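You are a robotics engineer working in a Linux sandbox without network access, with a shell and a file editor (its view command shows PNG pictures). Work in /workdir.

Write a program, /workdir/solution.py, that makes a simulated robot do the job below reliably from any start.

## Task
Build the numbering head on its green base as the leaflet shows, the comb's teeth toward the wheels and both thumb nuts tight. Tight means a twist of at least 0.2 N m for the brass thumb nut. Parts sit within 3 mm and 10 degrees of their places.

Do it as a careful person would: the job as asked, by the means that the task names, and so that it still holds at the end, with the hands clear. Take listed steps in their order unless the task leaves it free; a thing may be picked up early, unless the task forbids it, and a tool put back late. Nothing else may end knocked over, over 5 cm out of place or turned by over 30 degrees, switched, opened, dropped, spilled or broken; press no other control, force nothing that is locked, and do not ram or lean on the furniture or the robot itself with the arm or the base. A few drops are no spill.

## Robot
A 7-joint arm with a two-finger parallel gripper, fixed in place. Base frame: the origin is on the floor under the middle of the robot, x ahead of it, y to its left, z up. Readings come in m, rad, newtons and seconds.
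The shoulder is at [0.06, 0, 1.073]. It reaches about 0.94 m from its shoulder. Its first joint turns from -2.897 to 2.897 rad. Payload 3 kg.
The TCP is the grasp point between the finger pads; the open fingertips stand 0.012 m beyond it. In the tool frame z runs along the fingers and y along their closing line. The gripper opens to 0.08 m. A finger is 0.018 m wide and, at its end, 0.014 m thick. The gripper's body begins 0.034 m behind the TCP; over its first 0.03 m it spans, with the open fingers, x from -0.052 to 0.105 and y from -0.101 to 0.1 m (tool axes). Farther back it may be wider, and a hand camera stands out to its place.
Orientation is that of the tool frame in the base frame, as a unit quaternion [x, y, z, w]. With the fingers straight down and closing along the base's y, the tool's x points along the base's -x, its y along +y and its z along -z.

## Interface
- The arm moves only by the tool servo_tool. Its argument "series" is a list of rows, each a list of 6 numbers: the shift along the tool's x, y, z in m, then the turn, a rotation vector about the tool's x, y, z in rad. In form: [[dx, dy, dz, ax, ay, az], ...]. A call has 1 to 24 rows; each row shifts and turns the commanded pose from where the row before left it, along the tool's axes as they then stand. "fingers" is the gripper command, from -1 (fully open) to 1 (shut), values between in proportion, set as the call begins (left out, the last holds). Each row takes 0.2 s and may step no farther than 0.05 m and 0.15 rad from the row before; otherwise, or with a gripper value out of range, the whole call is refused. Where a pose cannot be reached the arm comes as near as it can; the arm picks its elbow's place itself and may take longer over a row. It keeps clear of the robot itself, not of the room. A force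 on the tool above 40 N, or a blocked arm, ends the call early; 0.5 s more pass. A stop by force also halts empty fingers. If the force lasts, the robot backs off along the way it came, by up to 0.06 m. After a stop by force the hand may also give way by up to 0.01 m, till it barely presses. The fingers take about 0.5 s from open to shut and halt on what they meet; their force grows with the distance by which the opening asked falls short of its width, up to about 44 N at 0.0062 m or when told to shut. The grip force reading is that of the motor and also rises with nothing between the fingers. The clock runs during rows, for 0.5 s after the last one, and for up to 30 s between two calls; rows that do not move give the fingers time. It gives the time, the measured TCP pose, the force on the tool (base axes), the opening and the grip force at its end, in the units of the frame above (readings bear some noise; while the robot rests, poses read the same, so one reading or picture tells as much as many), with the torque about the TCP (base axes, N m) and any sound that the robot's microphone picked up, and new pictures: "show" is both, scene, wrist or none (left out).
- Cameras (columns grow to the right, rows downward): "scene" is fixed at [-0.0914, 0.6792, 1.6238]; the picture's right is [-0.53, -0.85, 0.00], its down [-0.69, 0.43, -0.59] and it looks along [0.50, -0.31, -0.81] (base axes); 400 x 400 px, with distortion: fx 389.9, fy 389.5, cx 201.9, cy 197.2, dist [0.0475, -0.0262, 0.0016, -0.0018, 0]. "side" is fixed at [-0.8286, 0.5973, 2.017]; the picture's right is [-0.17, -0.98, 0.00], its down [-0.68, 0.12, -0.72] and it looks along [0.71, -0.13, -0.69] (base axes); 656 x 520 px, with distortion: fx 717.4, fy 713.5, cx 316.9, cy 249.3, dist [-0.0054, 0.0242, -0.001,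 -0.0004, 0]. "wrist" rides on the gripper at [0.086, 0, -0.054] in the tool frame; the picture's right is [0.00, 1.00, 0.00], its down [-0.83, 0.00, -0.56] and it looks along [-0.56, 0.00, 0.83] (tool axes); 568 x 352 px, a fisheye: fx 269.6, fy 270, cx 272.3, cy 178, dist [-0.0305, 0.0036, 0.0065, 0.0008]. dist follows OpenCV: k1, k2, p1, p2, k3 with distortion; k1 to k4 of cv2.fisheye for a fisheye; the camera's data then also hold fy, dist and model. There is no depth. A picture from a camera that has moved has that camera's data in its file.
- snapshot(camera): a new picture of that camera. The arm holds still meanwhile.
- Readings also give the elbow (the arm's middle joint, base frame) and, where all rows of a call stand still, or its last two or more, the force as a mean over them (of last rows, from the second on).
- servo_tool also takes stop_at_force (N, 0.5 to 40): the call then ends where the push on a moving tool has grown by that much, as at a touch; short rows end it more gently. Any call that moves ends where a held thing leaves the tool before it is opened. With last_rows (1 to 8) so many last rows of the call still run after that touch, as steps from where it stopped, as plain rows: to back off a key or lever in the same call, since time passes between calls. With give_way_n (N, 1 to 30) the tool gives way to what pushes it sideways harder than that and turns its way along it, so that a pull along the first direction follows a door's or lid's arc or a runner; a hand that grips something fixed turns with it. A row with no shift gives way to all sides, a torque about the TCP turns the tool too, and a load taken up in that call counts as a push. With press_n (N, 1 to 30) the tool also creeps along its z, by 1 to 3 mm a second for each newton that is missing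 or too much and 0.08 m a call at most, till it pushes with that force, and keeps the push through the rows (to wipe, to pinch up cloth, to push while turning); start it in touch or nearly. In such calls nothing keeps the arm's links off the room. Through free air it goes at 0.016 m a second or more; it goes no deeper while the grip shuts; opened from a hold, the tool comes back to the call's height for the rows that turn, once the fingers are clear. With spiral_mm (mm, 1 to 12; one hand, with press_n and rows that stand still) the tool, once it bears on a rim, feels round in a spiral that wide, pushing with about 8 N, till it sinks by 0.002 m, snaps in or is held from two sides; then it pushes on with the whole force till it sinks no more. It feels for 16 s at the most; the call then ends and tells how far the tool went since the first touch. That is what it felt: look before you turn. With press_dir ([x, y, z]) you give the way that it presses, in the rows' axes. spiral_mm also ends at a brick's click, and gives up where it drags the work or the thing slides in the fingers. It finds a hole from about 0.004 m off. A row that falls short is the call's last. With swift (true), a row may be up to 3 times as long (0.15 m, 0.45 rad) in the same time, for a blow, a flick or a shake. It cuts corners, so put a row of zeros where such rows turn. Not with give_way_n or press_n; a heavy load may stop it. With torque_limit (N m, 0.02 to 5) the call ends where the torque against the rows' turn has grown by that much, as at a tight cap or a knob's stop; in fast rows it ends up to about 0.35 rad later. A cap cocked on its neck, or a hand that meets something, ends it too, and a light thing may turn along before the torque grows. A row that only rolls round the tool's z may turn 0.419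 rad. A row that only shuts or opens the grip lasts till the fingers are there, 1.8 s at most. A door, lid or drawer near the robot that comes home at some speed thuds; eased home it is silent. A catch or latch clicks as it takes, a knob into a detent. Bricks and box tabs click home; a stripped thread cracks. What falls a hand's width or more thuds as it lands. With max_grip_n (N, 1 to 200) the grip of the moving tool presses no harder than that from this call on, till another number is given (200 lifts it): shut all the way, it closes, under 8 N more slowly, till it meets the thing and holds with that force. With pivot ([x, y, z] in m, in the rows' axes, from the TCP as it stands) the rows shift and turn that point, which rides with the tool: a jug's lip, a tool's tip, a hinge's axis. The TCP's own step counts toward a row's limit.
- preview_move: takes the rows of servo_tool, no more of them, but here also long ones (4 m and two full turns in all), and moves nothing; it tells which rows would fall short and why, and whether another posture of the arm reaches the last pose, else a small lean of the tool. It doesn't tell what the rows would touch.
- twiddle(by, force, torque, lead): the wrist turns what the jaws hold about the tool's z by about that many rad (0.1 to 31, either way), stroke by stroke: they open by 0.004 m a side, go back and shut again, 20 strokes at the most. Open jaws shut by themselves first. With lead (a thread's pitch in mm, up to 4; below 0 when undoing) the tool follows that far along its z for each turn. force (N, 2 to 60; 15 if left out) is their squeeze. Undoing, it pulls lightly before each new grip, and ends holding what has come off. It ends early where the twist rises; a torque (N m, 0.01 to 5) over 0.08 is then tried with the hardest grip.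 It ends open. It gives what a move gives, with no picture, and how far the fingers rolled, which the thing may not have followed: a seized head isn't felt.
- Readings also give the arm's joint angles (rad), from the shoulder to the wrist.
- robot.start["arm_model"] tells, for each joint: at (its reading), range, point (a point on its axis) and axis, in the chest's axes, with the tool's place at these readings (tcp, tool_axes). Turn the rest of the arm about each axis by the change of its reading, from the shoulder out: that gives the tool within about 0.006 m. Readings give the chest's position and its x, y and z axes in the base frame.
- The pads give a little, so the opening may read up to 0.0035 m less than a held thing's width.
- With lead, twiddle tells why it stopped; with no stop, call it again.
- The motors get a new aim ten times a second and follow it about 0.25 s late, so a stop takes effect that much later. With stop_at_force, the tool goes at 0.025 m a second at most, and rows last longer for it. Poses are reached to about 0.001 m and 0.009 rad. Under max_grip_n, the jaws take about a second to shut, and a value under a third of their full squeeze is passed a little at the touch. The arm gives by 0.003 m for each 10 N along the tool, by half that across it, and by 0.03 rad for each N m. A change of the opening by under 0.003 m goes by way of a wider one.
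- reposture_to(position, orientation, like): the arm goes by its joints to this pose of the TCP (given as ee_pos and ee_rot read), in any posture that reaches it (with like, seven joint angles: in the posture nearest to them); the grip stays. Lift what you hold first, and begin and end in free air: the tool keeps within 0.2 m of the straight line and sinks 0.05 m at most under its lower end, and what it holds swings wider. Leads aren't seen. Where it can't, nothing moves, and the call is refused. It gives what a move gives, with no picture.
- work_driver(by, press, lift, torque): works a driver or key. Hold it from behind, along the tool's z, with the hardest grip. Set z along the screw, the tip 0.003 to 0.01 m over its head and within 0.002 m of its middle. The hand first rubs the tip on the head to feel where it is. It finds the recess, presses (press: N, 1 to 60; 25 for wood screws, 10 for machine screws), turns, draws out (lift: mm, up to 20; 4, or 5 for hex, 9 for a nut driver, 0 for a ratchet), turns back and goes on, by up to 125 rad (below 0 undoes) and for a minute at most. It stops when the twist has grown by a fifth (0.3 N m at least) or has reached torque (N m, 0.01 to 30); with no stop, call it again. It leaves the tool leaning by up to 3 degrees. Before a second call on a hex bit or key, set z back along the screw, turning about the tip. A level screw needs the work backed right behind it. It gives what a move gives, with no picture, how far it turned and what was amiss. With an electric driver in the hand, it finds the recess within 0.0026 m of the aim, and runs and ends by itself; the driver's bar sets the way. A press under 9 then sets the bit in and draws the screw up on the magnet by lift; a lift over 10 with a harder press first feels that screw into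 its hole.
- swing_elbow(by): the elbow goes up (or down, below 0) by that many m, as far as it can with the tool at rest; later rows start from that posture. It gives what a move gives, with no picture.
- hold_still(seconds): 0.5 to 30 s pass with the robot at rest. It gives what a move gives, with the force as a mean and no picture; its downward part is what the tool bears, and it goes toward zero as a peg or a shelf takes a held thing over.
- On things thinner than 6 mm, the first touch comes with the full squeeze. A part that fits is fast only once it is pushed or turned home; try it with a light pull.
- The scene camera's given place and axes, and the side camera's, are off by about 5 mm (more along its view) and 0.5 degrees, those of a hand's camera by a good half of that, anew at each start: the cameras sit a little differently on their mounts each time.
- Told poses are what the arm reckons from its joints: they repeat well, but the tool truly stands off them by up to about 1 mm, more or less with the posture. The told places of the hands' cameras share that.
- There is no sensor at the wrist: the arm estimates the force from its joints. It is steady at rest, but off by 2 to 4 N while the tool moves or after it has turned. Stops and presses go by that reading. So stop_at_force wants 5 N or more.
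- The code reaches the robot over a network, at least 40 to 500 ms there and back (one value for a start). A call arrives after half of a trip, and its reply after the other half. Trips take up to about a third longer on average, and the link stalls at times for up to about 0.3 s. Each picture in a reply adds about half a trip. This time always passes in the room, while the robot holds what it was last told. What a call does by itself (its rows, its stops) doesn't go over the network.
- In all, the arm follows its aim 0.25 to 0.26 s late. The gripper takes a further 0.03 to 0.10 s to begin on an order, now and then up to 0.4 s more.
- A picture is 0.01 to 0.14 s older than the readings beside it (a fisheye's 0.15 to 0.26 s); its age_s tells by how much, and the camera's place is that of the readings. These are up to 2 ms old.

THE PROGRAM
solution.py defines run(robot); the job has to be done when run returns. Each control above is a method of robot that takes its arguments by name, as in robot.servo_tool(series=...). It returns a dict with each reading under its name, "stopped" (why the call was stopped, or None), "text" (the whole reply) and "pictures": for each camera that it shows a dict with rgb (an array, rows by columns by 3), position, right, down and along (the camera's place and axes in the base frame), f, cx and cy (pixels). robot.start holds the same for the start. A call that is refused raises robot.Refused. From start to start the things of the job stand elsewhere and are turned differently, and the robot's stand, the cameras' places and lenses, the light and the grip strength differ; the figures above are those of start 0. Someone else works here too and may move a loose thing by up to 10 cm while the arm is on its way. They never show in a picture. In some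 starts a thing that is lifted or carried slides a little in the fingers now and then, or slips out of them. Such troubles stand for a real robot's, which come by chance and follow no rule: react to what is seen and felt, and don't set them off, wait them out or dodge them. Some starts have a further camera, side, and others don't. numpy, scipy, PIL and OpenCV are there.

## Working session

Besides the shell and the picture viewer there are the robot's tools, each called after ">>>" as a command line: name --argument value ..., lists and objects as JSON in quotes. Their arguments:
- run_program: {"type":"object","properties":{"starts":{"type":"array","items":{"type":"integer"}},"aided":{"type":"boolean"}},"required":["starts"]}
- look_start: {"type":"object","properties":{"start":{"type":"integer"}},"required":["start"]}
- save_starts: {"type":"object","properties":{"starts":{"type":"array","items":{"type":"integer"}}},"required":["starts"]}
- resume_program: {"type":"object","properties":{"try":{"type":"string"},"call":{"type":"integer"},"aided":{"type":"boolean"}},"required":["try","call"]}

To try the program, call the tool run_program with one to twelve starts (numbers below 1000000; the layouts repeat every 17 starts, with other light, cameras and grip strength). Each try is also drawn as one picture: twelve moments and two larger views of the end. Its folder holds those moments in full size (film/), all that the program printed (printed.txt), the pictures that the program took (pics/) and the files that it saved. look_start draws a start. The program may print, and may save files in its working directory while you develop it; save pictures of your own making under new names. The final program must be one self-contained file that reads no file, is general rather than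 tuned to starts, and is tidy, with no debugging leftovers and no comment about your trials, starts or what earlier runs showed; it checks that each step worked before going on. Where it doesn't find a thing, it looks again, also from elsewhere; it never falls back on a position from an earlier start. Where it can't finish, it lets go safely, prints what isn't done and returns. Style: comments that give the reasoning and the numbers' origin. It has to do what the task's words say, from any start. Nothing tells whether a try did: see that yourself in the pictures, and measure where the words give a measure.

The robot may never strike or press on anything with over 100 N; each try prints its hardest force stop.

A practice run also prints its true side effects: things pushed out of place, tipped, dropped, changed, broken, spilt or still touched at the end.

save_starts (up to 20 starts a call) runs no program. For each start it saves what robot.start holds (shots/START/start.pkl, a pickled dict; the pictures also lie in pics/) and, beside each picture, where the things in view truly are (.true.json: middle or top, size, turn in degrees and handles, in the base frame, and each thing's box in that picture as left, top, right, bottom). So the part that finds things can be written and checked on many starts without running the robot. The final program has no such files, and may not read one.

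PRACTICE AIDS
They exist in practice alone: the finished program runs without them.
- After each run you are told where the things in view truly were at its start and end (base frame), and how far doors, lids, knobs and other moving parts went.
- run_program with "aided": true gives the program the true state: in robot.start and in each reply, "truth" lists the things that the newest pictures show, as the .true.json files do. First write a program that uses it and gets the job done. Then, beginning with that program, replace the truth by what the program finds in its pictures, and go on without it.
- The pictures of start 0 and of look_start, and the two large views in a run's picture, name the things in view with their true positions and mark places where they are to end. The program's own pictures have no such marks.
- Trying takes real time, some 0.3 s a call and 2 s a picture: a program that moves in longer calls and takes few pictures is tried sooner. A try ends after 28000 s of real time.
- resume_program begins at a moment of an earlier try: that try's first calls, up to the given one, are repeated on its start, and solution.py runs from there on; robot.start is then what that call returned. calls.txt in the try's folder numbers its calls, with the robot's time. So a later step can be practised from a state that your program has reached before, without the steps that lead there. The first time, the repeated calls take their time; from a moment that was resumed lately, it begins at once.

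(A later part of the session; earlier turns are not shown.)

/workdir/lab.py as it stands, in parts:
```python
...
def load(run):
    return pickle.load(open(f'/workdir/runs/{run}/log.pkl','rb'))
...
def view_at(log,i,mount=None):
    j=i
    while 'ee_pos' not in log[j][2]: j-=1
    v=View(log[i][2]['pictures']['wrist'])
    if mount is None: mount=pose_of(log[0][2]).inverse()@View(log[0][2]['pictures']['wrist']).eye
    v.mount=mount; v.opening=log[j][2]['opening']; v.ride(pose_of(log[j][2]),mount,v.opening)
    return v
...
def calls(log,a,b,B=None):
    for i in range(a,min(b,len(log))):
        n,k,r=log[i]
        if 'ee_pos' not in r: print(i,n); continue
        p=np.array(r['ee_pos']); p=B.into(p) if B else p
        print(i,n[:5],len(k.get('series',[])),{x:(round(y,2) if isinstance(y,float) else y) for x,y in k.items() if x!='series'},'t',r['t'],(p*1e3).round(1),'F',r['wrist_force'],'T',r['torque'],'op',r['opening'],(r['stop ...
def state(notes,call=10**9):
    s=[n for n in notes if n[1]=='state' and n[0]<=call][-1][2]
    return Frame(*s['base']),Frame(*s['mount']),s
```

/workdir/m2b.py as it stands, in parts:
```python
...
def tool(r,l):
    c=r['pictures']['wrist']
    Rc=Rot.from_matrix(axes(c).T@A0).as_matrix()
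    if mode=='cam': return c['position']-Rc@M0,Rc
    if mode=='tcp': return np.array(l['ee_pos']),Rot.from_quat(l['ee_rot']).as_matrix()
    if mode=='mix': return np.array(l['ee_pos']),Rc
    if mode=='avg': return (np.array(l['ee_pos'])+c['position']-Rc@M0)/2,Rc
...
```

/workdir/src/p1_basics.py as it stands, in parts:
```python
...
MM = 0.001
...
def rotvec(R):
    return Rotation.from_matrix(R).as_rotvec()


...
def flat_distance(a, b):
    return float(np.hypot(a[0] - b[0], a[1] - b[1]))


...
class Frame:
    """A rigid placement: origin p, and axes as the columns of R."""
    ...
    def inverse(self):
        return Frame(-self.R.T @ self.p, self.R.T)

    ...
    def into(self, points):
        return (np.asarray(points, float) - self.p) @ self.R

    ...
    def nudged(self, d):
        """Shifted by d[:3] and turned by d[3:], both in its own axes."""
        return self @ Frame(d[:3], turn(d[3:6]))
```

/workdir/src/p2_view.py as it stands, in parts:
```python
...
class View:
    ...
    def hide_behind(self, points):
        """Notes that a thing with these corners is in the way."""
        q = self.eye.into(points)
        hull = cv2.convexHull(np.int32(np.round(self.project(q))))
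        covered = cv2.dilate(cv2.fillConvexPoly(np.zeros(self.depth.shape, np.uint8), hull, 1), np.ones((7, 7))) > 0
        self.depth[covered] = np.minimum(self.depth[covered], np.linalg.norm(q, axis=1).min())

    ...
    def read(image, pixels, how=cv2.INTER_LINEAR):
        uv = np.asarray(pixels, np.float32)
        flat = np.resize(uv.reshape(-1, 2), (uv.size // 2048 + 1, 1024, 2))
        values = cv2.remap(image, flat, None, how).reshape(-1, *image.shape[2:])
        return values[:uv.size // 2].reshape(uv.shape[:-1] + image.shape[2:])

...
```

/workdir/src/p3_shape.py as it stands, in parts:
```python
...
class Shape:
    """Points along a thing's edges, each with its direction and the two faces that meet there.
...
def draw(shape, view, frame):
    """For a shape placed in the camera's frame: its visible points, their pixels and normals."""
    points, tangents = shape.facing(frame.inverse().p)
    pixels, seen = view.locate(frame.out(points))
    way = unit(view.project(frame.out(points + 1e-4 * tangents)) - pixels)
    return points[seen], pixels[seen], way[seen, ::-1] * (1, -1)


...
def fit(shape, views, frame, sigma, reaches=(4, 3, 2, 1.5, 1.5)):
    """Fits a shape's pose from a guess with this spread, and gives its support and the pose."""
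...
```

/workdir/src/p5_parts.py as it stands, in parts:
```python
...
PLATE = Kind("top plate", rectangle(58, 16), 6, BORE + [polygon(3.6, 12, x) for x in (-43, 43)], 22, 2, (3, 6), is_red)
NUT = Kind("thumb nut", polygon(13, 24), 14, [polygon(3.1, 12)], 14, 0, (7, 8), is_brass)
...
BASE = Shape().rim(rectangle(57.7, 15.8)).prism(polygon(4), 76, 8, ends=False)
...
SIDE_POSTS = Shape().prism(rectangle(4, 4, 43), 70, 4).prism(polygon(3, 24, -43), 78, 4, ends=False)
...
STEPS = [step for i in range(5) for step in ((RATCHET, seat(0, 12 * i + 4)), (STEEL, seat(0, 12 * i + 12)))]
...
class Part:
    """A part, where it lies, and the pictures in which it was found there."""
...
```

```bash
cd /workdir && mkdir -p bak && cp -r src bak/src_0155 && cat runs/011_start3/dev.txt && ls runs/011_start3 runs/011_start3/film && cat c3.py
```

```text
base 0.18024393916130066 [0.43 0.53 0.77]
calibrated [437.22 536.03 769.62] [ 84.06  -0.94 -54.12] [0.72 0.65 0.76 0.66 0.7  0.83 0.8  0.76 0.72]
leaflet [-0.08 -0.29  0.1 ] [-0.6  -0.63  0.49]
  found black ratchet [-0.4  -0.38 -0.38 -0.37 -0.36]
  found steel wheel [-0.7  -0.66 -0.65 -0.6  -0.59]
  found brass wheel [-0.56 -0.3  -0.29]
  found sleeve [-0.86]
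  found comb [-0.73]
  found top plate [-0.71 -0.4  -0.39]
  found thumb nut [-0.75 -0.65]
stock [('tchet', 491, 319, 763), ('tchet', 536, 364, 763), ('tchet', 582, 228, 763), ('tchet', 537, 274, 763), ('tchet', 582, 319, 763), ('wheel', 280, 662, 766), ('wheel', 236, 716, 766), ('wheel', 334, 706, 766), ('wheel', 192, 771, 766), ('wheel', 247, 815, 766), ('wheel', 291, 760, 766), ('leeve', 113, 714, 776), ('comb', 485, 654, 776), ('plate', 653, 401, 759), ('b nut', 528, 158, 747), ('b nut', 819, 392, 746)]
STEP 1 black ratchet call 18
 hover black ratchet sup 0.52 [0.25 0.09 0.59] err [0.4 0.2 0.6] tilt 0
 pick black ratchet yaw -1.02 lean 0.00 spare 246 open 0.04948275200514976
 hand sup 0.66 [-0.75 -0.03 -1.06] [-0.09  1.05 -7.5 ] err [-0.5 -0.3  1.8] tilt 1 op 0.0262
 thread True depth 35.8 drop 48 F [-0.8, -0.6, 1.3] yaw -0.46
 seat sup 0.49 [-0.04 -0.06  0.63] err [ 0.2 -0.   0.2] tilt 0 t 58.1
STEP 2 steel wheel call 30
 hover steel wheel sup 0.81 [ 0.19  0.31 -0.  ] err [-0.1  0.1  0.8] tilt 0
 pick steel wheel yaw -0.73 lean 0.00 spare 88 open 0.057999999999999996
 hand sup 0.77 [-0.52  0.03  0.01] [-0.03 -0.55  0.  ] err [ 0.1 -0.1  0.9] tilt 1 op 0.0375
 thread True depth 38.4 drop 42 F [-1.9, -0.7, -2.3] yaw -0.44
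 seat sup 0.67 [ 0.11 -0.16  0.29] err [ 0.3 -0.1 -0.1] tilt 0 t 77.4
STEP 3 black ratchet call 42
 hover black ratchet sup 0.52 [0.5  0.18 0.56] err [1.  0.1 0.6] tilt 0
 pick black ratchet yaw -0.67 lean 0.00 spare 233 open 0.04948275200514976
 hand sup 0.68 [ 0.44  0.09 -1.13] [-0.02  0.1  -6.96] err [0.  0.6 0.8] tilt 0 op 0.0262
 thread True depth 36.1 drop 36 F [-0.1, 1.2, -0.2] yaw -0.34
 seat sup 0.50 [ 0.4  -0.15  0.51] err [ 0.6 -0.1  0.1] tilt 0 t 96.6
STEP 4 steel wheel call 54
 hover steel wheel sup 0.80 [ 0.18  0.67 -0.09] err [ 0.2 -0.   0.8] tilt 0
 pick steel wheel yaw -0.81 lean 0.00 spare 47 open 0.057999999999999996
 hand sup 0.73 [-1.2   0.04  0.32] [ 0.04 -0.1  -0.  ] err [0.7 0.1 0.8] tilt 1 op 0.0375
 thread True depth 39.1 drop 30 F [-1.2, 0.3, 0.8] yaw -0.44
 seat sup 0.72 [ 0.53 -0.24  0.5 ] err [-0.2 -0.2  0.1] tilt 0 t 115.1
STEP 5 black ratchet call 66
 hover black ratchet sup 0.48 [0.67 0.41 0.69] err [ 0.5 -0.3  0.4] tilt 0
 pick black ratchet yaw -0.97 lean 0.00 spare 213 open 0.04948275200514976
 hand sup 0.63 [-0.01  0.04 -0.34] [-0.08  0.12  0.5 ] err [0.4 0.9 0.7] tilt 1 op 0.0302
 thread True depth 36.8 drop 24 F [0.2, 1.1, 1.8] yaw -0.32
 seat sup 0.54 [-0.23 -0.14  0.33] err [-0.  -0.1 -0. ] tilt 0 t 134.5
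STEP 6 steel wheel call 78
 hover steel wheel sup 0.80 [0.3  0.37 0.05] err [ 0.6 -0.1  0.7] tilt 0
 pick steel wheel yaw -0.68 lean 0.00 spare 29 open 0.057999999999999996
 hand sup 0.76 [-0.73  0.06  0.07] [ 0.03 -0.05  0.  ] err [-0.1  0.6  0.2] tilt 1 op 0.0375
 thread True depth 38.2 drop 18 F [-0.1, 0.3, -1.4] yaw -0.43
 seat sup 0.72 [-0.11 -0.41  0.08] err [ 0.1  0.6 -0.3] tilt 0 t 152.2
STEP 7 black ratchet call 90
 hover black ratchet sup 0.50 [0.64 0.44 0.54] err [1.1 0.7 0.1] tilt 0
 pick black ratchet yaw -0.98 lean 0.00 spare 183 open 0.04948275200514976
 hand sup 0.65 [ 0.08  0.07 -0.59] [-0.01  0.28 -0.11] err [-0.1  0.9  0.4] tilt 0 op 0.03
 thread True depth 36.1 drop 12 F [1.4, 0.4, -0.4] yaw -0.34
 seat sup 0.55 [-0.41 -0.09  0.23] err [-0.2 -0.1 -0.2] tilt 0 t 171.2
STEP 8 steel wheel call 102
 hover steel wheel sup 0.80 [0.18 0.64 0.01] err [ 0.6 -0.3  0.7] tilt 0
 pick steel wheel yaw -0.88 lean 0.13 spare 28 open 0.057999999999999996
 hand sup 0.73 [-0.95  0.04  0.69] [-0.02 -0.03  0.  ] err [0.2 1.4 0.6] tilt 0 op 0.0375
 thread True depth 33.1 drop 10 F [1.3, 1.4, -3.0] yaw -0.17
 seat sup 0.69 [-0.21 -0.34  0.06] err [ 0.   0.7 -0.3] tilt 0 t 189.9
STEP 9 black ratchet call 114
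 hover black ratchet sup 0.49 [0.52 0.55 0.51] err [0.4 0.8 0.3] tilt 0
 pick black ratchet yaw -0.66 lean 0.00 spare 171 open 0.04948275200514976
 hand sup 0.65 [ 0.29  0.08 -0.47] [-0.02  0.3  -0.35] err [-0.1  0.9  0.8] tilt 0 op 0.03
 thread True depth 27.8 drop 8 F [-0.2, 0.2, 1.7] yaw -0.23
 seat sup 0.58 [ 0.26 -0.15  0.34] err [ 0.5  0.9 -0. ] tilt 0 t 208.2
STEP 10 steel wheel call 126
 hover steel wheel sup 0.66 [ 0.22  0.6  -0.05] err [0.2 0.4 0.7] tilt 0
 pick steel wheel yaw -0.82 lean 0.39 spare 15 open 0.057999999999999996
 hand sup 0.63 [-1.16  0.07  0.83] [0.03 0.39 0.  ] err [-0.3  2.2 -0.3] tilt 0 op 0.0375
 thread True depth 24.4 drop 8 F [-1.0, 3.6, -2.5] yaw -0.17
 seat sup 0.66 [-0.12  0.    0.74] err [0.1 0.  0.4] tilt 0 t 226.6
STEP 11 brass wheel call 138
 hover brass wheel sup 0.79 [ 0.03  0.72 -0.03] err [-0.2 -0.2  0.6] tilt 0
 pick brass wheel yaw -0.75 lean 0.13 spare 16 open 0.057999999999999996
 hand sup 0.74 [-0.83  0.05  0.31] [-0.03 -0.15 -0.  ] err [0.5 0.6 0.8] tilt 0 op 0.0375
 thread True depth 18.1 drop 6 F [-2.1, 0.6, -0.1] yaw -0.17
 seat sup 0.69 [-0.16 -0.41 -0.05] err [ 0.1 -0.4  0.6] tilt 0 t 244.1
STEP 12 sleeve call 150
 hover sleeve sup 0.88 [ 0.25 -0.08  0.85] err [-0.1 -0.6  1.7] tilt 0
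 pick sleeve yaw -0.71 lean 0.00 spare 74 open 0.04
 hand sup 0.82 [0.02 0.06 0.02] [0.19 0.17 0.  ] err [ 0.4 -0.   2.3] tilt 0 op 0.0192
   short stopped in row 6: the force on the tool changed by as much as was asked; the commanded pose now lies on the row's line, as far along as the tool got [ -0.96  -0.94 -71.04  -0.7    4.27  -4.81] [-0.5, 0.4, -3.5] [0.721, 0.517, 0.188, 1.815, -0.122, 0.82, -0.866]
 thread False depth 9.2 drop 0 F [-0.5, 0.4, -3.5] yaw 0.15
 hand sup 0.82 [-0.21  0.03 -0.1 ] [-0.    1.27  0.  ] err [ 0.3 -0.6  1.3] tilt 1 op 0.0192
   short stopped in row 5: the force on the tool changed by as much as was asked; the commanded pose now lies on the row's line, as far along as the tool got [ -2.23   0.4  -71.52  -2.66  -2.34   3.63] [0.8, -0.5, -0.3] [0.7, 0.51, 0.202, 1.831, -0.101, 0.798, -0.878]
 thread False depth 8.7 drop 0 F [0.8, -0.5, -0.3] yaw 0.15
 hand sup 0.69 [-0.11  0.04 -0.08] [-0.    0.61  0.  ] err [ 0.9 -0.5  1.3] tilt 0 op 0.0192
   short stopped in row 5: the force on the tool changed by as much as was asked; the commanded pose now lies on the row's line, as far along as the tool got [ -2.15  -0.16 -71.71   3.69   4.5    1.59] [1.5, 0.5, 1.3] [0.651, 0.511, 0.257, 1.838, -0.129, 0.794, -1.122]
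 thread False depth 8.6 drop 0 F [1.5, 0.5, 1.3] yaw 0.41
 hand sup 0.73 [-0.06 -0.02 -0.05] [0.03 0.27 0.  ] err [ 0.9 -0.5  1.9] tilt 0 op 0.0192
   short stopped in row 3: the force on the tool changed by as much as was asked; the commanded pose now lies on the row's line, as far along as the tool got [ -3.77   0.71 -84.41  -4.45   2.57  -4.43] [-2.8, -0.2, -1.8] [0.641, 0.499, 0.271, 1.82, -0.12, 0.833, -1.138]
 thread False depth -4.2 drop 0 F [-2.8, -0.2, -1.8] yaw 0.41
 hand sup 0.69 [ 0.01  0.03 -0.26] [-0.03  0.74  0.  ] err [0.3 0.  2. ] tilt 0 op 0.0189
 thread True depth 78.0 drop 0 F [0.1, -1.4, 2.8] yaw 0.42
 seat sup 0.67 [0.41 0.1  1.25] err [-0.   0.7  0.9] tilt 0 t 290.4
STEP 13 comb call 182
 hover comb sup 0.90 [ 0.02 -0.11  0.17] err [0.4 0.3 1.1] tilt 0 dyaw -0
  teeth margin 0.63
 pick comb yaw 0.69 lean 0.00 spare 10 open 0.04
 hand sup 0.69 [-0.99  0.05  0.09] [ 0.16  0.91 -0.01] err [ 0.9 -0.4  0.6] tilt 0 dyaw 0 op 0.02
 thread True depth 82.3 drop 0 F [1.1, -1.9, 0.9] yaw -2.60
 seat sup 0.56 [ 0.23 -0.11  1.05] err [0.3 0.1 0.7] tilt 0 dyaw -0 t 314.6
STEP 14 top plate call 195
 hover top plate sup 0.81 [ 0.31 -0.32  0.67] err [ 0.4 -0.2  0.4] tilt 0 dyaw 180
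 pick top plate yaw -1.89 lean 0.00 spare 68 open 0.052000000000000005
 hand sup 0.69 [ 0.23  0.03 -0.58] [-0.03  0.69 -0.19] err [ 0.5 -0.4  0.8] tilt 0 dyaw 180 op 0.0319
 thread True depth 8.7 drop 6 F [0.2, 0.4, -0.5] yaw 0.61
 seat sup 0.70 [-0.15 -0.11  1.2 ] err [ 0.1 -0.1  0.8] tilt 0 dyaw -0 t 335.7
STEP 15 thumb nut call 208
 hover thumb nut sup 0.54 [1.   0.73 0.4 ] err [1.2 0.6 0.3] tilt 0
 pick thumb nut yaw -0.85 lean 0.00 spare 283 open 0.0464
 hand sup 0.64 [ 0.31  0.05 -0.55] [ 0.01 -0.46  0.  ] err [-0.5 -0.2  0.2] tilt 0 op 0.0257
   short stopped in row 2: the force on the tool changed by as much as was asked; the commanded pose now lies on the row's line, as far along as the tool got [ 1.04  0.02 -7.32  1.18  1.48 -2.06] [0.9, -1.7, 0.5] [0.41, 0.635, 0.529, 1.815, -0.429, 0.796, -2.772]
 nut touch True depth -2.8 [0.9, -1.7, 0.5]
   short stopped in row 3: the force on the tool changed by as much as was asked; the commanded pose now lies on the row's line, as far along as the tool got [-0.04 -0.    5.    0.01 -0.01 -2.26] [-4.0, -1.0, 0.3] [1.052, 0.571, -0.175, 1.82, 0.147, 0.766, 1.075]
  turned, sank 0.4 caught True rose 0.0 [-4.0, -1.0, 0.3] stopped in row 3: the force on the tool changed by as much as was asked; the commanded pose now lies on the row's line, as far along as the tool got
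 twiddle None 16.755 None sup 0.53 [-0.18  0.11  5.15] err [0.4 0.7 1.8] tilt 0
 twiddle None 18.85 None sup 0.53 [-0.26  0.02  2.54] err [0.3 0.6 2.2] tilt 0
 twiddle the twist at the wrist rose to the torque asked for 7.819 None sup 0.42 [ 0.15 -0.68  0.86] err [0.7 0.9 0.5] tilt 0
STEP 16 thumb nut call 238
 hover thumb nut sup 0.64 [-1.28 -0.67  0.32] err [-0.5 -0.7 -0.2] tilt 0
 pick thumb nut yaw 2.40 lean 0.52 spare 11 open 0.0464
 hand sup 0.61 [ 0.48  0.06 -0.84] [-0.01 -1.86 -0.  ] err [ 0.3  1.3 -0.3] tilt 0 op 0.0246
 hover thumb nut sup 0.60 [-0.68 -0.77  0.62] err [0.9 1.2 0.2] tilt 0
 pick thumb nut yaw -0.74 lean 0.00 spare 283 open 0.0464
 hand sup 0.62 [ 0.25  0.02 -0.56] [-0.01 -0.63 -0.  ] err [-0.3 -0.5  1.3] tilt 0 op 0.0246
   short stopped in row 2: the force on the tool changed by as much as was asked; the commanded pose now lies on the row's line, as far along as the tool got [-0.49  0.42 -7.5  -2.2  -0.77 -1.76] [-1.2, -4.7, -0.2] [0.461, 0.712, 0.641, 1.747, -0.552, 0.859, -2.573]
 nut touch True depth -3.0 [-1.2, -4.7, -0.2]
   short stopped in row 3: the force on the tool changed by as much as was asked; the commanded pose now lies on the row's line, as far along as the tool got [-0.05 -0.01  5.    0.    0.    0.  ] [3.2, -5.0, -0.2] [1.082, 0.602, -0.073, 1.756, 0.073, 0.787, 1.243]
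  turned, sank 0.5 caught True rose 0.0 [3.2, -5.0, -0.2] stopped in row 3: the force on the tool changed by as much as was asked; the commanded pose now lies on the row's line, as far along as the tool got
 twiddle None 16.581 None sup 0.52 [-0.14 -0.08  5.2 ] err [-0.3  0.4  1.8] tilt 0
 twiddle None 18.85 None sup 0.50 [ 0.06 -0.02  2.23] err [-0.1  0.5  1.8] tilt 0
 twiddle the twist at the wrist rose to the torque asked for 7.365 None sup 0.59 [-0.14 -0.28  1.6 ] err [-0.3  0.2  1.2] tilt 0
END t 817.9 cpu 19
runs/011_start3:
calls.txt
dev.txt
film
film.png
log.pkl
pics
printed.txt
solution.py

runs/011_start3/film:
00_0s.png
01_24s.png
02_56s.png
03_81s.png
04_108s.png
05_140s.png
06_177s.png
07_220s.png
08_276s.png
09_351s.png
10_589s.png
11_818s.png
exec(open('/workdir/lab.py').read())
cal=pickle.load(open('cal9.pkl','rb'))
KN={'ratchet':RATCHET,'steel':STEEL,'letter':BRASS,'sleeve':SLEEVE,'comb':COMB,'plate':PLATE,'nut':NUT}
def kind_of(t): return [k for n,k in KN.items() if n in t['name']][0]
def true_frame(t):
    k=kind_of(t); y=np.radians(t['yaw']); c=np.array(t['centre'])+UP*k.height/2
    if k is COMB: c=c-0.006*heading(y)
    return Frame(c,turn_z(y))
def all_truth(log):
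    T={}
    for _,_,r in log:
        for t in r.get('truth',[]): T.setdefault((t['name'],tuple(np.round(t['centre'],2))),t)
    out=[]
    for t in T.values():
        if all(flat_distance(t['centre'],u['centre'])>0.01 for u in out): out.append(t)
    return out
if __name__=='__main__':
  rows=[]
  for r in R9:
    log,notes=load(r); M=Frame(*cal[r][2:]); B=Frame(*cal[r][:2]); views=[view_at(log,n[0],M) for n in notes]
    T=all_truth(log); V=views[1:4]; t0=time.time(); line=r
    for kind in (RATCHET,STEEL,SLEEVE,COMB,PLATE,NUT):
        area=Frame(B.p+UP*(kind.rests-0.03),B.R)
        good,bad=[],[]
        for f,sc in outline_matches(kind,V,area,0.5,0.35,14 if kind.rests in (.025,.029) else 8):
            g=fit(kind.shape,V,f,[.002,.002,.001,0,0,.1*bool(kind.repeats)],(3,2,1.5)); su=support(kind.shape,V,g)
            m=[t for t in T if np.linalg.norm(true_frame(t).p-g.p)<0.005 and (kind_of(t) is kind or (kind is STEEL and kind_of(t) is BRASS))]
            cols=[np.median(c[s],0) for c,s in (v.colours(g.out(kind.face)) for v in V) if s.mean()>0.6]
            rows.append((r,kind.name,kind_of(m[0]).name if m else None,sc,su,cols,g.p-true_frame(m[0]).p if m else B.into(g.p)))
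            (good if m else bad).append((sc,su))
        good=np.array(good).reshape(-1,2); bad=np.array(bad+[(0,0)])
        line+=' | %s %d %s>%s'%(kind.name[-5:],len(good),good.min(0) if len(good) else '',bad.max(0))
    print(line,'%.1fs'%(time.time()-t0))
  pickle.dump(rows,open('rows.pkl','wb'))
  for k in KN.values():
    e=np.array([x[6] for x in rows if x[2]==k.name])*1e3; print(k.name,e.mean(0),e.std(0))
```

View /workdir/start0/pics/000_scene.png

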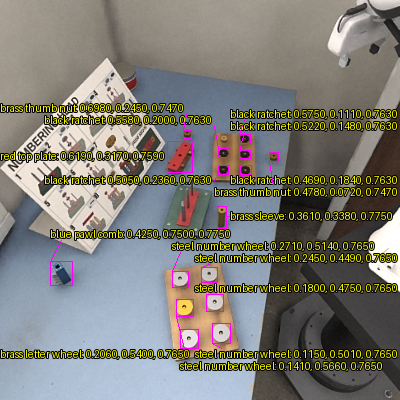

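View /workdir/start0/pics/000_side.png

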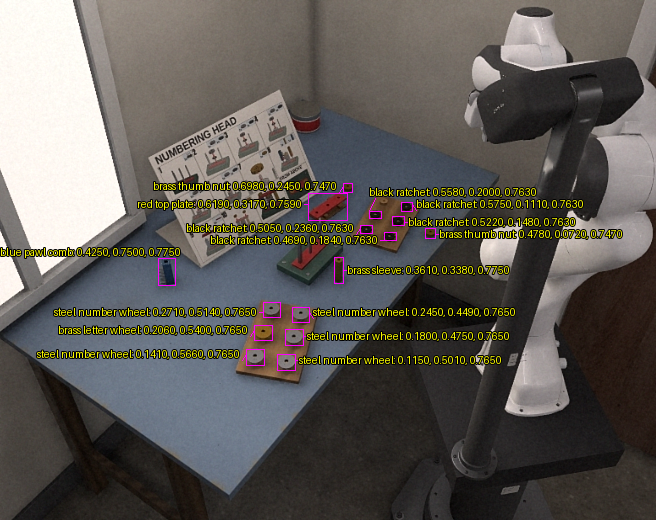

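```bash
cd /workdir && cat > e14.py <<'E'
exec(open('/workdir/lab.py').read())
log,notes=load('011_start3'); B,M,s=state(notes,210)
calls(log,212,240,B)
for i in range(212,240):
    r=log[i][2]
    for t in r.get('truth',[]):
        if 'nut' in t['name'] and flat_distance(t['centre'],B.p)<0.06: print(i,t['name'],B.into(t['centre'])*1e3,t['yaw'])
print(log[226][2]['text'] if log[226][0]=='twiddle' else [ (i,c[2]['text']) for i,c in enumerate(log) if c[0]=='twiddle'][0])
E
python3 e14.py; cat runs/011_start3/printed.txt | head -30
```

```text
212 servo 2 {'fingers': 1.0} t 344.6 [-331.9  200.9  -14.6] F [-1.1, 0.0, -1.2] T [0.02, -0.1, 0.11] op 0.0257  
213 servo 2 {} t 345.7 [-331.4  201.2    0.4] F [0.1, 0.0, -2.4] T [-0.17, 0.31, -0.11] op 0.0257  
214 servo 24 {} t 351.3 [-108.    44.6  117.7] F [-3.3, -0.6, -3.4] T [-0.15, -0.08, -0.04] op 0.0257  
215 servo 9 {} t 353.8 [-43.4  -0.3 109.8] F [-3.4, -1.8, -4.0] T [-0.16, -0.25, -0.14] op 0.0257  
216 snapshot
217 servo 2 {} t 355.2 [-43.2   0.1 100.4] F [-4.6, -0.2, -3.6] T [-0.18, -0.47, -0.13] op 0.0257  
218 servo 2 {'stop_at_force': 6} t 356.3 [-43.   -0.4  97.5] F [0.9, -1.7, 0.5] T [0.23, 0.11, 0.0] op 0.0246 stopped in row 2: the force on the too 
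219 servo 24 {'press_n': 5} t 361.8 [-42.9   0.8  97. ] F [-2.4, -6.5, 5.4] T [0.65, 0.4, 0.1] op 0.0246  
220 servo 6 {'press_n': 5} t 363.7 [-42.4   0.4  97.1] F [1.1, -0.4, 5.6] T [0.29, 0.73, 0.11] op 0.0246  
221 servo 3 {'stop_at_force': 6} t 365.1 [-42.4   0.4  97.1] F [-4.0, -1.0, 0.3] T [0.14, 0.01, 0.18] op 0.0246 stopped in row 3: the force on the too 
222 servo 1 {} t 366.0 [-42.4   0.4  97.1] F [-3.9, -0.6, -0.2] T [0.09, 0.0, 0.18] op 0.0246  
223 servo 2 {'fingers': 0.04} t 367.3 [-43.6  -0.4  96.8] F [1.3, -0.2, -1.3] T [0.21, 0.09, -0.07] op 0.0386  
224 servo 2 {} t 368.3 [-44.4  -1.2  98.9] F [-0.5, -0.4, -0.4] T [0.27, -0.06, -0.03] op 0.0386  
225 twidd 0 {'by': 31, 'force': 15, 'torque': 0.35, 'lead': 1.0} t 429.4 [-43.    0.1  96.7] F [3.2, 0.1, -0.8] T [0.33, 0.44, 0.13] op 0.0386  
226 servo 2 {'fingers': 0.04} t 430.5 [-43.    0.1  96.7] F [3.4, 0.8, -0.4] T [0.28, 0.44, 0.15] op 0.0386  
227 servo 4 {} t 432.0 [-43.1   0.4 118.5] F [2.5, 0.5, 0.2] T [0.41, 0.2, -0.05] op 0.0386  
228 snapshot
229 servo 6 {} t 434.2 [-43.4  -0.2  97.1] F [1.6, 0.5, 0.3] T [0.33, 0.07, -0.07] op 0.0386  
230 twidd 0 {'by': 31, 'force': 15, 'torque': 0.35, 'lead': 1.0} t 504.8 [-43.5   0.5  95.8] F [2.1, 1.2, 0.9] T [0.24, 0.22, -0.11] op 0.0386  
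231 servo 2 {'fingers': 0.04} t 505.9 [-43.5   0.5  95.8] F [2.9, 1.0, 1.1] T [0.26, 0.27, -0.12] op 0.0386  
232 servo 4 {} t 507.4 [-43.4   0.8 117. ] F [2.8, 0.0, 0.9] T [0.21, 0.51, -0.03] op 0.0386  
233 snapshot
234 servo 6 {} t 509.6 [-42.9  -0.6  94.2] F [1.9, 1.1, 1.2] T [0.24, 0.16, 0.13] op 0.0386  
235 twidd 0 {'by': 31, 'force': 15, 'torque': 0.35, 'lead': 1.0} t 557.2 [-43.6   1.4  97.5] F [-2.1, 0.1, -2.2] T [0.05, -0.3, -0.01] op 0.0402 the twist at the wrist rose to the tor 
236 servo 2 {'fingers': 0.04} t 558.5 [-43.6   1.4  97.5] F [-1.9, 0.7, -1.7] T [0.02, -0.32, 0.01] op 0.0383  
237 servo 4 {} t 560.0 [-43.7   1.4 119.4] F [-0.9, 0.1, -3.1] T [-0.01, -0.12, -0.01] op 0.0383  
238 snapshot
239 servo 24 {'fingers': -0.16} t 566.1 [-302.8 -129.9  134.3] F [-3.6, -1.8, -2.9] T [0.03, -0.85, -0.11] op 0.0462  
215 brass thumb nut [-43.7   -1.29 102.38] -166.0
216 brass thumb nut [-43.7   -1.29 102.38] -166.0
217 brass thumb nut [-43.7   -1.29  92.38] -166.0
218 brass thumb nut [-42.29   0.12  89.38] -156.0
219 brass thumb nut [-42.29   0.12  89.38] 10.0
220 brass thumb nut [-42.29   0.12  89.38] -38.0
221 brass thumb nut [-42.29   0.12  89.38] -38.0
222 brass thumb nut [-42.29   0.12  89.38] -38.0
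223 brass thumb nut [-42.29   0.12  89.38] -38.0
224 brass thumb nut [-42.29   0.12  89.38] -38.0
225 brass thumb nut [-43.     0.83  86.38] 81.0
226 brass thumb nut [-43.     0.83  86.38] 81.0
227 brass thumb nut [-43.     0.83  86.38] 81.0
228 brass thumb nut [-43.     0.83  86.38] 81.0
229 brass thumb nut [-43.     0.83  86.38] 81.0
230 brass thumb nut [-43.     0.83  83.38] 179.0
231 brass thumb nut [-43.     0.83  83.38] 179.0
232 brass thumb nut [-43.     0.83  83.38] 179.0
233 brass thumb nut [-43.     0.83  83.38] 179.0
234 brass thumb nut [-43.     0.83  83.38] 179.0
235 brass thumb nut [-43.71   1.53  83.38] 173.0
236 brass thumb nut [-43.71   1.53  83.38] 173.0
237 brass thumb nut [-43.71   1.53  83.38] 173.0
238 brass thumb nut [-43.71   1.53  83.38] 173.0
239 brass thumb nut [-43.71   1.53  83.38] 173.0
(225, 't: 429.4\nee_pos: [0.4675, 0.5055, 0.8663]\nee_rot: [0.616, 0.787, -0.001, -0.005]\nwrist_force: [3.2, 0.1, -0.8]\nmean force: [2.51, 0.12, -0.06]\ntorque: [0.33, 0.44, 0.13]\nopening: 0.0386\ngrip_force: 0.1\njoint angles: [1.155, 0.585, -0.29, 1.819, 0.243, 0.773, 2.066]\nelbow: [0.1781, 0.21, 1.2932]\nchest position: [0.0001, -0.0, 1.073]\nchest axes: [[1.0, 0.0, 0.0], [0.0, 1.0, 0.0], [0.0, 0.0, 1.0]]\nfingers rolled: 16.755\nstrokes: 6')
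The numbering head is built and both thumb nuts are tight.
```

```bash
cd /workdir && cat runs/014_start3/dev.txt | cut -c1-220; cat dev/t5.py; cat runs/013_start3/dev.txt | cut -c1-260
```

```text
free [-0.07 -0.25 -0.25 -0.11 -0.2  -0.03 -0.14 -0.09 -0.04  0.01] (179.0, [(135.0, [0.437, 0.536, 0.843])])
stroke 3 0.04 before 0.01 grip (22.9, -0.13) after -0.32 (178.0, [(135.0, [0.437, 0.536, 0.843])])
[[ 0.1   0.13 -0.16]
 [26.2  26.2  26.2 ]
 [ 0.03  0.07  0.12]
 [ 6.08 11.42  5.25]
 [90.98 90.98 91.08]]
stroke 3 0.04 before -0.32 grip (23.2, -0.22) after -0.2 (178.0, [(134.0, [0.437, 0.536, 0.843])])
[[-0.03  0.17  0.03]
 [26.5  26.5  26.2 ]
 [ 0.03  0.07  0.12]
 [ 6.1  10.04  5.85]
 [91.08 91.08 91.08]]
stroke 16 0.04 before -0.2 grip (22.9, -0.17) after -0.09 (169.0, [(134.0, [0.437, 0.536, 0.843])])
[[-0.08  0.   -0.11 -0.08 -0.3  -0.09 -0.12  0.    0.17  0.16  0.18  0.02  0.08  0.01  0.3   0.33]
 [26.2  26.2  25.9  25.7  25.4  25.1  24.6  24.6  24.6  24.6  24.6  24.6  24.6  25.1  25.4  25.7 ]
 [ 0.04  0.08  0.13  0.16  0.21  0.24  0.29  0.32  0.36  0.4   0.43  0.47  0.51  0.56  0.6   0.64]
 [ 6.87  9.56  9.31  4.68  7.06  7.02  7.58  3.32  4.24  3.5   3.9   3.6   1.73  3.32  3.08  4.96]
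 [91.08 91.08 91.08 91.08 91.18 91.18 91.18 91.18 91.18 91.18 91.18 91.18 91.18 91.28 91.28 91.18]]
stroke 3 0.04 before -0.09 grip (23.3, 0.02) after 0.03 (169.0, [(134.0, [0.437, 0.536, 0.843])])
[[ 0.03  0.15  0.23]
 [25.9  25.9  26.2 ]
 [ 0.03  0.07  0.11]
 [ 4.47  1.82  3.08]
 [91.28 91.28 91.28]]
stroke 2 0.1 before 0.03 grip (23.2, 0.09) after -0.14 (168.0, [(134.0, [0.437, 0.536, 0.843])])
[[-0.17  0.02]
 [26.5  26.2 ]
 [ 0.09  0.2 ]
 [ 3.93  1.73]
 [91.28 91.28]]
stroke 16 0.04 before -0.14 grip (22.8, -0.14) after -0.13 (167.0, [(134.0, [0.437, 0.536, 0.843])])
[[ 0.02  0.16 -0.08 -0.14 -0.14 -0.11 -0.07  0.14  0.19  0.14  0.09  0.03  0.09  0.4   0.12  0.09]
 [26.2  25.9  25.9  25.7  25.4  25.1  24.6  24.6  24.6  24.8  25.1  25.4  25.7  25.9  26.2  26.2 ]
 [ 0.03  0.07  0.12  0.16  0.2   0.24  0.28  0.31  0.35  0.39  0.43  0.47  0.51  0.55  0.59  0.63]
 [ 2.64  3.04  3.97  3.74  1.63  3.32  2.84  2.65  2.16  2.55  3.2   0.42  1.66  3.89  1.32  2.55]
 [91.28 91.28 91.28 91.28 91.18 91.18 91.18 91.48 91.48 91.48 91.48 91.48 91.48 91.48 91.48 91.48]]
stroke -8 -0.04 before -0.13 grip (22.7, 0.0) after -0.17 (167.0, [(134.0, [0.437, 0.536, 0.843])])
[[-0.07 -0.01  0.04  0.11  0.02 -0.05 -0.19 -0.36]
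 [26.2  25.9  25.9  25.4  25.1  24.8  24.6  24.6 ]
 [-0.04 -0.08 -0.12 -0.16 -0.21 -0.24 -0.28 -0.31]
 [ 1.75  2.04  1.21  1.49  0.5   2.06  1.64  3.01]
 [91.48 91.48 91.48 91.48 91.48 91.48 91.48 91.48]]
END t 616.8 cpu 1


def run(robot):
    job = restore(robot, '011_start3', 234)
    arm, B = job.arm, job.bench.base
    goal = B @ STEPS[14][1]
    def nut():
        r = robot.snapshot(camera='wrist')
        t = min((t for t in r['truth'] if 'nut' in t['name']), key=lambda t: flat_distance(t['centre'], goal.p))
        return t['centre'][2], t['yaw'], t['tilt']
    def back(yaw=None):
        R = tool_axes(bearing(-arm.aim.R[:, 0]) if yaw is None else yaw)
        p = Frame(goal.p + 2.5 * MM * UP, R)
        arm.go(*arm.between(arm.aim, p), still=1)
    def probe(tag):
        # grip, then turn in small steps and read the twist at rest
        back(bearing(goal.p - arm.shoulder) + 0.8); arm.go(arm.aim.spun(0.1), step=0.01)
        arm.grip(0); y0 = bearing(arm.pose.R[:, 0]); out = []
        for i in range(7):
            r = robot.servo_tool(series=[[0, 0, 0, 0, 0, 0.03]] + [STILL] * 2); arm.take_over(r)
            out.append((round(-wrap(bearing(arm.pose.R[:, 0]) - y0), 3), r['torque'][2], nut()[1]))
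            if i and out[-1][1] - out[0][1] > 0.5: break
        LOG('probe', tag, out); arm.grip(NUT.width + RELEASE)
    LOG('start', nut())
    for tq in (0.12, 0.2, 0.35, 0.35, 'p', 0.5, 0.7, 1.0, 1.5):
        if tq == 'p':
            probe('after .35'); continue
        back()
        r = robot.twiddle(by=12, force=15, torque=tq, lead=1.0); arm.take_over(r)
        LOG(tq, r['t'], r['stopped'], r['fingers rolled'], r['strokes'], r.get('sound'), 'z %.1f' % (B.into(arm.pose.p)[2] * 1e3), nut())
        arm.grip(NUT.width + RELEASE)
start (0.853, 179.0, 0)
0.12 531.0 the twist at the wrist rose to the torque asked for 0.017 2 None z 92.9 (0.853, 179.0, 0)
0.2 578.9 the twist at the wrist rose to the torque asked for 6.353 6 None z 93.1 (0.853, 175.0, 0)
0.35 627.8 None 12.008 5 None z 97.1 (0.853, 171.0, 0)
0.35 686.0 None 12.008 5 None z 93.8 (0.853, 169.0, 0)
probe after .35 [(0.023, 0.33, 168.0), (0.057, 0.28, 168.0), (0.085, 0.25, 168.0), (0.115, -0.07, 168.0), (0.147, -0.09, 168.0), (0.18, 0.16, 168.0), (0.21, 0.08, 167.0)]
0.5 726.7 the force on the tool passed its limit at 40 N (the readings are from after the stop); the commanded pose is now the measured one 3.002 4 None z 93.7 (0.853, 168.0, 0)
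0.7 752.1 it turns too hard, or the strokes slip, at about 0.29 N m 1.047 3 None z 94.6 (0.853, 166.0, 0)
1.0 770.2 it turns too hard, or the strokes slip, at about 0.27 N m 1.1 3 None z 93.7 (0.853, 167.0, 0)
1.5 795.5 it turns too hard, or the strokes slip, at about 0.34 N m 1.1 3 None z 94.0 (0.853, 167.0, 0)
END t 797.4 cpu 1
```

```bash
cd /workdir && cat > e15.py <<'E'
exec(open('/workdir/lab.py').read())
FULL=Shape(); FULL.rows=np.r_[BASE.rows,SIDE_POSTS.rows]
kinds={k.name:k for k,_ in STEPS}
for run in ['011_start3','010_start1','010_start15']:
  log,notes=load(run)
  for n in notes:
    if n[1] not in('hand','seat','nut'): continue
    try: B,M,s=state(notes,n[0])
    except Exception as e: print(run,'no state'); break
    built=[Part(k,B@p) for k,p in STEPS[:16-s['steps']+(n[1]!='hand')]]
    out=[]
    v=view_at(log,n[0],M)
    if flat_distance(v.tool.p,B.p)>0.08: continue
    hand=[Part(kinds[n[2]],Frame(*n[3]))] if n[1]=='hand' else []
    plates=[p for p in built if p.kind is PLATE]
    for p in hand+[p for p in built if not plates or p.kind is NUT]: v.hide_behind(p.points)
    for shape,known in ([(PLATE.shape,plates[0].frame)] if plates else [(BASE,B),(FULL,B)]):
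        s1,f1=fit(shape,[v],known,[MM,MM,.5*MM,0,0,0],(4,3,2,1.5))
        off=known.nudged([5*MM,-4*MM,0,0,0,.05])
        s2,f2=fit(shape,[v],off,[6*MM,6*MM,.5*MM,0,0,.06],(12,8,4,3,2,1.5))
        s0=fit(shape,[v],off,[MM,MM,.5*MM,0,0,0],(4,3,2,1.5))[0]
        out.append('%.2f %s n=%d| %.2f %s %.1f (%.2f)'%(s1,known.into(f1.p)*1e3,len(draw(shape,v,v.eye.inverse()@f1)[0]),s2,known.into(f2.p)*1e3,np.degrees(rotvec(known.R.T@f2.R)[2]),s0))
    print(n[0],n[1],n[2][-6:],' || '.join(out))
E
python3 e15.py
```

```text
25 hand atchet 0.83 [ 0.18 -0.02  0.12] n=220| 0.84 [ 0.19 -0.01  0.12] 0.1 (0.34) || 0.81 [0.08 0.16 0.41] n=353| 0.82 [0.09 0.12 0.33] 0.2 (0.39)
30 seat atchet 0.83 [0.18 0.08 0.15] n=182| 0.83 [0.19 0.07 0.14] 0.0 (0.34) || 0.79 [0.09 0.29 0.49] n=337| 0.79 [0.09 0.27 0.45] 0.1 (0.43)
37 hand  wheel 0.83 [ 0.   -0.17  0.1 ] n=203| 0.83 [ 0.01 -0.17  0.08] 0.0 (0.35) || 0.82 [-0.11  0.03  0.4 ] n=343| 0.82 [-0.11  0.01  0.35] 0.1 (0.42)
42 seat  wheel 0.82 [ 0.11 -0.11  0.08] n=180| 0.83 [ 0.12 -0.11  0.06] 0.1 (0.35) || 0.79 [0.03 0.07 0.36] n=333| 0.80 [0.03 0.04 0.32] 0.1 (0.44)
49 hand atchet 0.80 [ 0.07 -0.25  0.06] n=182| 0.81 [ 0.07 -0.25  0.05] 0.1 (0.33) || 0.80 [-0.01 -0.13  0.24] n=314| 0.81 [ 0.02 -0.18  0.14] 0.2 (0.40)
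54 seat atchet 0.79 [-0.08 -0.04  0.12] n=169| 0.80 [-0.08 -0.02  0.13] 0.2 (0.30) || 0.77 [-0.24  0.23  0.55] n=320| 0.79 [-0.22  0.14  0.43] 0.2 (0.46)
61 hand  wheel 0.80 [ 0.18 -0.09  0.12] n=180| 0.80 [ 0.19 -0.09  0.11] 0.1 (0.33) || 0.79 [0.1  0.09 0.37] n=319| 0.80 [0.1  0.06 0.31] 0.1 (0.43)
66 seat  wheel 0.83 [ 0.13 -0.14  0.18] n=167| 0.83 [ 0.14 -0.15  0.17] 0.1 (0.32) || 0.78 [0.02 0.08 0.53] n=321| 0.78 [0.02 0.05 0.48] 0.1 (0.44)
73 hand atchet 0.79 [ 0.17 -0.01  0.14] n=167| 0.79 [ 0.17 -0.01  0.13] 0.1 (0.28) || 0.79 [-0.01  0.21  0.47] n=301| 0.79 [0.01 0.16 0.38] 0.2 (0.43)
78 seat atchet 0.78 [ 0.14 -0.15  0.09] n=156| 0.78 [ 0.16 -0.15  0.07] 0.1 (0.25) || 0.78 [0.02 0.06 0.4 ] n=305| 0.79 [ 0.05 -0.02  0.3 ] 0.2 (0.47)
85 hand  wheel 0.78 [0.18 0.03 0.14] n=167| 0.79 [0.2  0.04 0.14] 0.1 (0.29) || 0.77 [0.13 0.21 0.36] n=306| 0.78 [0.14 0.17 0.31] 0.1 (0.44)
90 seat  wheel 0.78 [-0.06  0.04  0.12] n=154| 0.78 [-0.06  0.04  0.12] 0.1 (0.26) || 0.76 [-0.14  0.23  0.41] n=308| 0.77 [-0.14  0.2   0.36] 0.1 (0.45)
97 hand atchet 0.81 [ 0.27 -0.08  0.07] n=153| 0.81 [ 0.28 -0.08  0.05] 0.1 (0.24) || 0.80 [0.18 0.07 0.27] n=286| 0.81 [0.19 0.03 0.21] 0.1 (0.45)
102 seat atchet 0.79 [0.18 0.15 0.11] n=141| 0.79 [0.18 0.16 0.09] 0.1 (0.19) || 0.78 [0.08 0.33 0.39] n=289| 0.79 [0.09 0.29 0.3 ] 0.1 (0.47)
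109 hand  wheel 0.73 [-0.26 -0.08  0.2 ] n=149| 0.74 [-0.26 -0.06  0.19] 0.2 (0.23) || 0.76 [-0.36  0.11  0.43] n=286| 0.78 [-0.29  0.01  0.26] 0.2 (0.43)
114 seat  wheel 0.76 [0.07 0.27 0.14] n=128| 0.77 [0.08 0.3  0.14] 0.1 (0.18) || 0.78 [-0.03  0.4   0.36] n=275| 0.78 [0.01 0.36 0.27] 0.1 (0.43)
121 hand atchet 0.76 [0.03 0.06 0.07] n=137| 0.77 [0.03 0.1  0.07] 0.1 (0.17) || 0.79 [-0.06  0.22  0.3 ] n=261| 0.80 [-0.04  0.17  0.16] 0.2 (0.43)
126 seat atchet 0.77 [ 0.13 -0.13  0.1 ] n=116| 0.78 [ 0.15 -0.12  0.09] 0.1 (0.18) || 0.78 [0.05 0.06 0.38] n=251| 0.79 [ 0.08 -0.    0.25] 0.2 (0.48)
133 hand  wheel 0.74 [ 0.13 -0.03  0.16] n=112| 0.74 [ 0.14 -0.03  0.12] 0.1 (0.26) || 0.78 [-0.01  0.1   0.29] n=256| 0.79 [0.05 0.03 0.16] 0.1 (0.47)
138 seat  wheel 0.68 [ 0.14 -0.09  0.19] n=102| 0.69 [ 0.15 -0.07  0.16] 0.1 (0.18) || 0.75 [0.03 0.03 0.31] n=237| 0.76 [ 0.09 -0.04  0.2 ] 0.1 (0.46)
145 hand  wheel 0.71 [ 0.03 -0.37  0.24] n=112| 0.72 [ 0.06 -0.32  0.22] 0.2 (0.16) || 0.77 [-0.06 -0.18  0.5 ] n=236| 0.78 [ 0.   -0.25  0.31] 0.2 (0.44)
150 seat  wheel 0.76 [-0.15  0.05  0.13] n=99| 0.77 [-0.13  0.09  0.12] 0.1 (0.15) || 0.73 [-0.11  0.17  0.22] n=176| 0.74 [-0.11  0.14  0.18] 0.1 (0.40)
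157 hand sleeve 0.77 [-0.04 -0.16  0.05] n=91| 0.78 [-0.01 -0.07  0.03] 0.2 (0.11) || 0.77 [-0.07 -0.22  0.04] n=163| 0.78 [-0.04 -0.16  0.01] 0.1 (0.31)
162 hand sleeve 0.76 [ 0.12 -0.17  0.04] n=91| 0.78 [ 0.17 -0.04 -0.  ] 0.3 (0.11) || 0.75 [ 0.08 -0.21  0.03] n=168| 0.76 [ 0.15 -0.13 -0.03] 0.2 (0.33)
167 hand sleeve 0.80 [0.02 0.01 0.09] n=83| 0.83 [0.04 0.29 0.08] 0.4 (0.25) || 0.77 [0.01 0.02 0.1 ] n=150| 0.79 [0.03 0.24 0.08] 0.3 (0.21)
172 hand sleeve 0.83 [-0.17  0.15  0.06] n=83| 0.85 [-0.17  0.31  0.07] 0.2 (0.08) || 0.78 [-0.19  0.12  0.06] n=153| 0.79 [-0.19  0.27  0.07] 0.2 (0.21)
177 hand sleeve 0.83 [ 0.2  -0.26  0.1 ] n=83| 0.84 [ 0.24 -0.08  0.05] 0.3 (0.25) || 0.78 [ 0.18 -0.27  0.11] n=155| 0.79 [ 0.23 -0.11  0.06] 0.2 (0.22)
182 seat sleeve 0.67 [-0.03  0.13  0.09] n=74| 0.69 [0.03 0.33 0.1 ] 0.3 (0.10) || 0.67 [-0.03  0.13  0.09] n=74| 0.69 [0.03 0.33 0.1 ] 0.3 (0.10)
190 hand comb 0.86 [0.45 0.05 0.03] n=95| 0.87 [0.54 0.1  0.1 ] -0.1 (0.32) || 0.73 [0.45 0.05 0.01] n=162| 0.73 [0.53 0.11 0.08] -0.1 (0.43)
195 seat comb 0.12 [-1.22  0.83  0.31] n=171| 0.17 [  3.95 -11.68  -0.02] 4.4 (0.09)
203 hand  plate 0.82 [0.18 0.   0.16] n=57| 0.82 [0.19 0.19 0.15] 0.2 (0.07) || 0.82 [0.18 0.   0.16] n=57| 0.82 [0.19 0.19 0.15] 0.2 (0.07)
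208 seat  plate 0.71 [0.17 0.22 0.94] n=154| 0.71 [0.17 0.2  0.95] -0.1 (0.23)
216 hand mb nut 0.61 [-0.33  0.68  0.79] n=179| 0.35 [-0.19 -0.72  0.93] 1.7 (0.23)
228 nut mb nut 0.67 [-0.13  0.73  0.84] n=172| 0.69 [-0.14  0.72  0.87] -0.1 (0.13)
233 nut mb nut 0.61 [-0.28  0.96  0.59] n=171| 0.61 [3.96 0.83 0.85] -0.3 (0.13)
238 nut mb nut 0.41 [-1.13 -0.18  0.46] n=143| 0.79 [-1.31 -0.18  0.57] -1.2 (0.16)
259 hand mb nut 0.42 [-0.74  1.76  0.71] n=140| 0.62 [-0.64  2.17  0.44] -1.0 (0.11)
271 nut mb nut 0.40 [-1.86  0.75  0.4 ] n=103| 0.59 [-2.03  1.37  0.27] -1.1 (0.18)
276 nut mb nut 0.43 [-1.77  0.73  0.49] n=101| 0.63 [-2.19  1.2   0.04] -1.0 (0.13)
281 nut mb nut 0.42 [-0.55 -0.03  0.03] n=134| 0.67 [-0.65  0.52  0.67] -1.0 (0.18)
```

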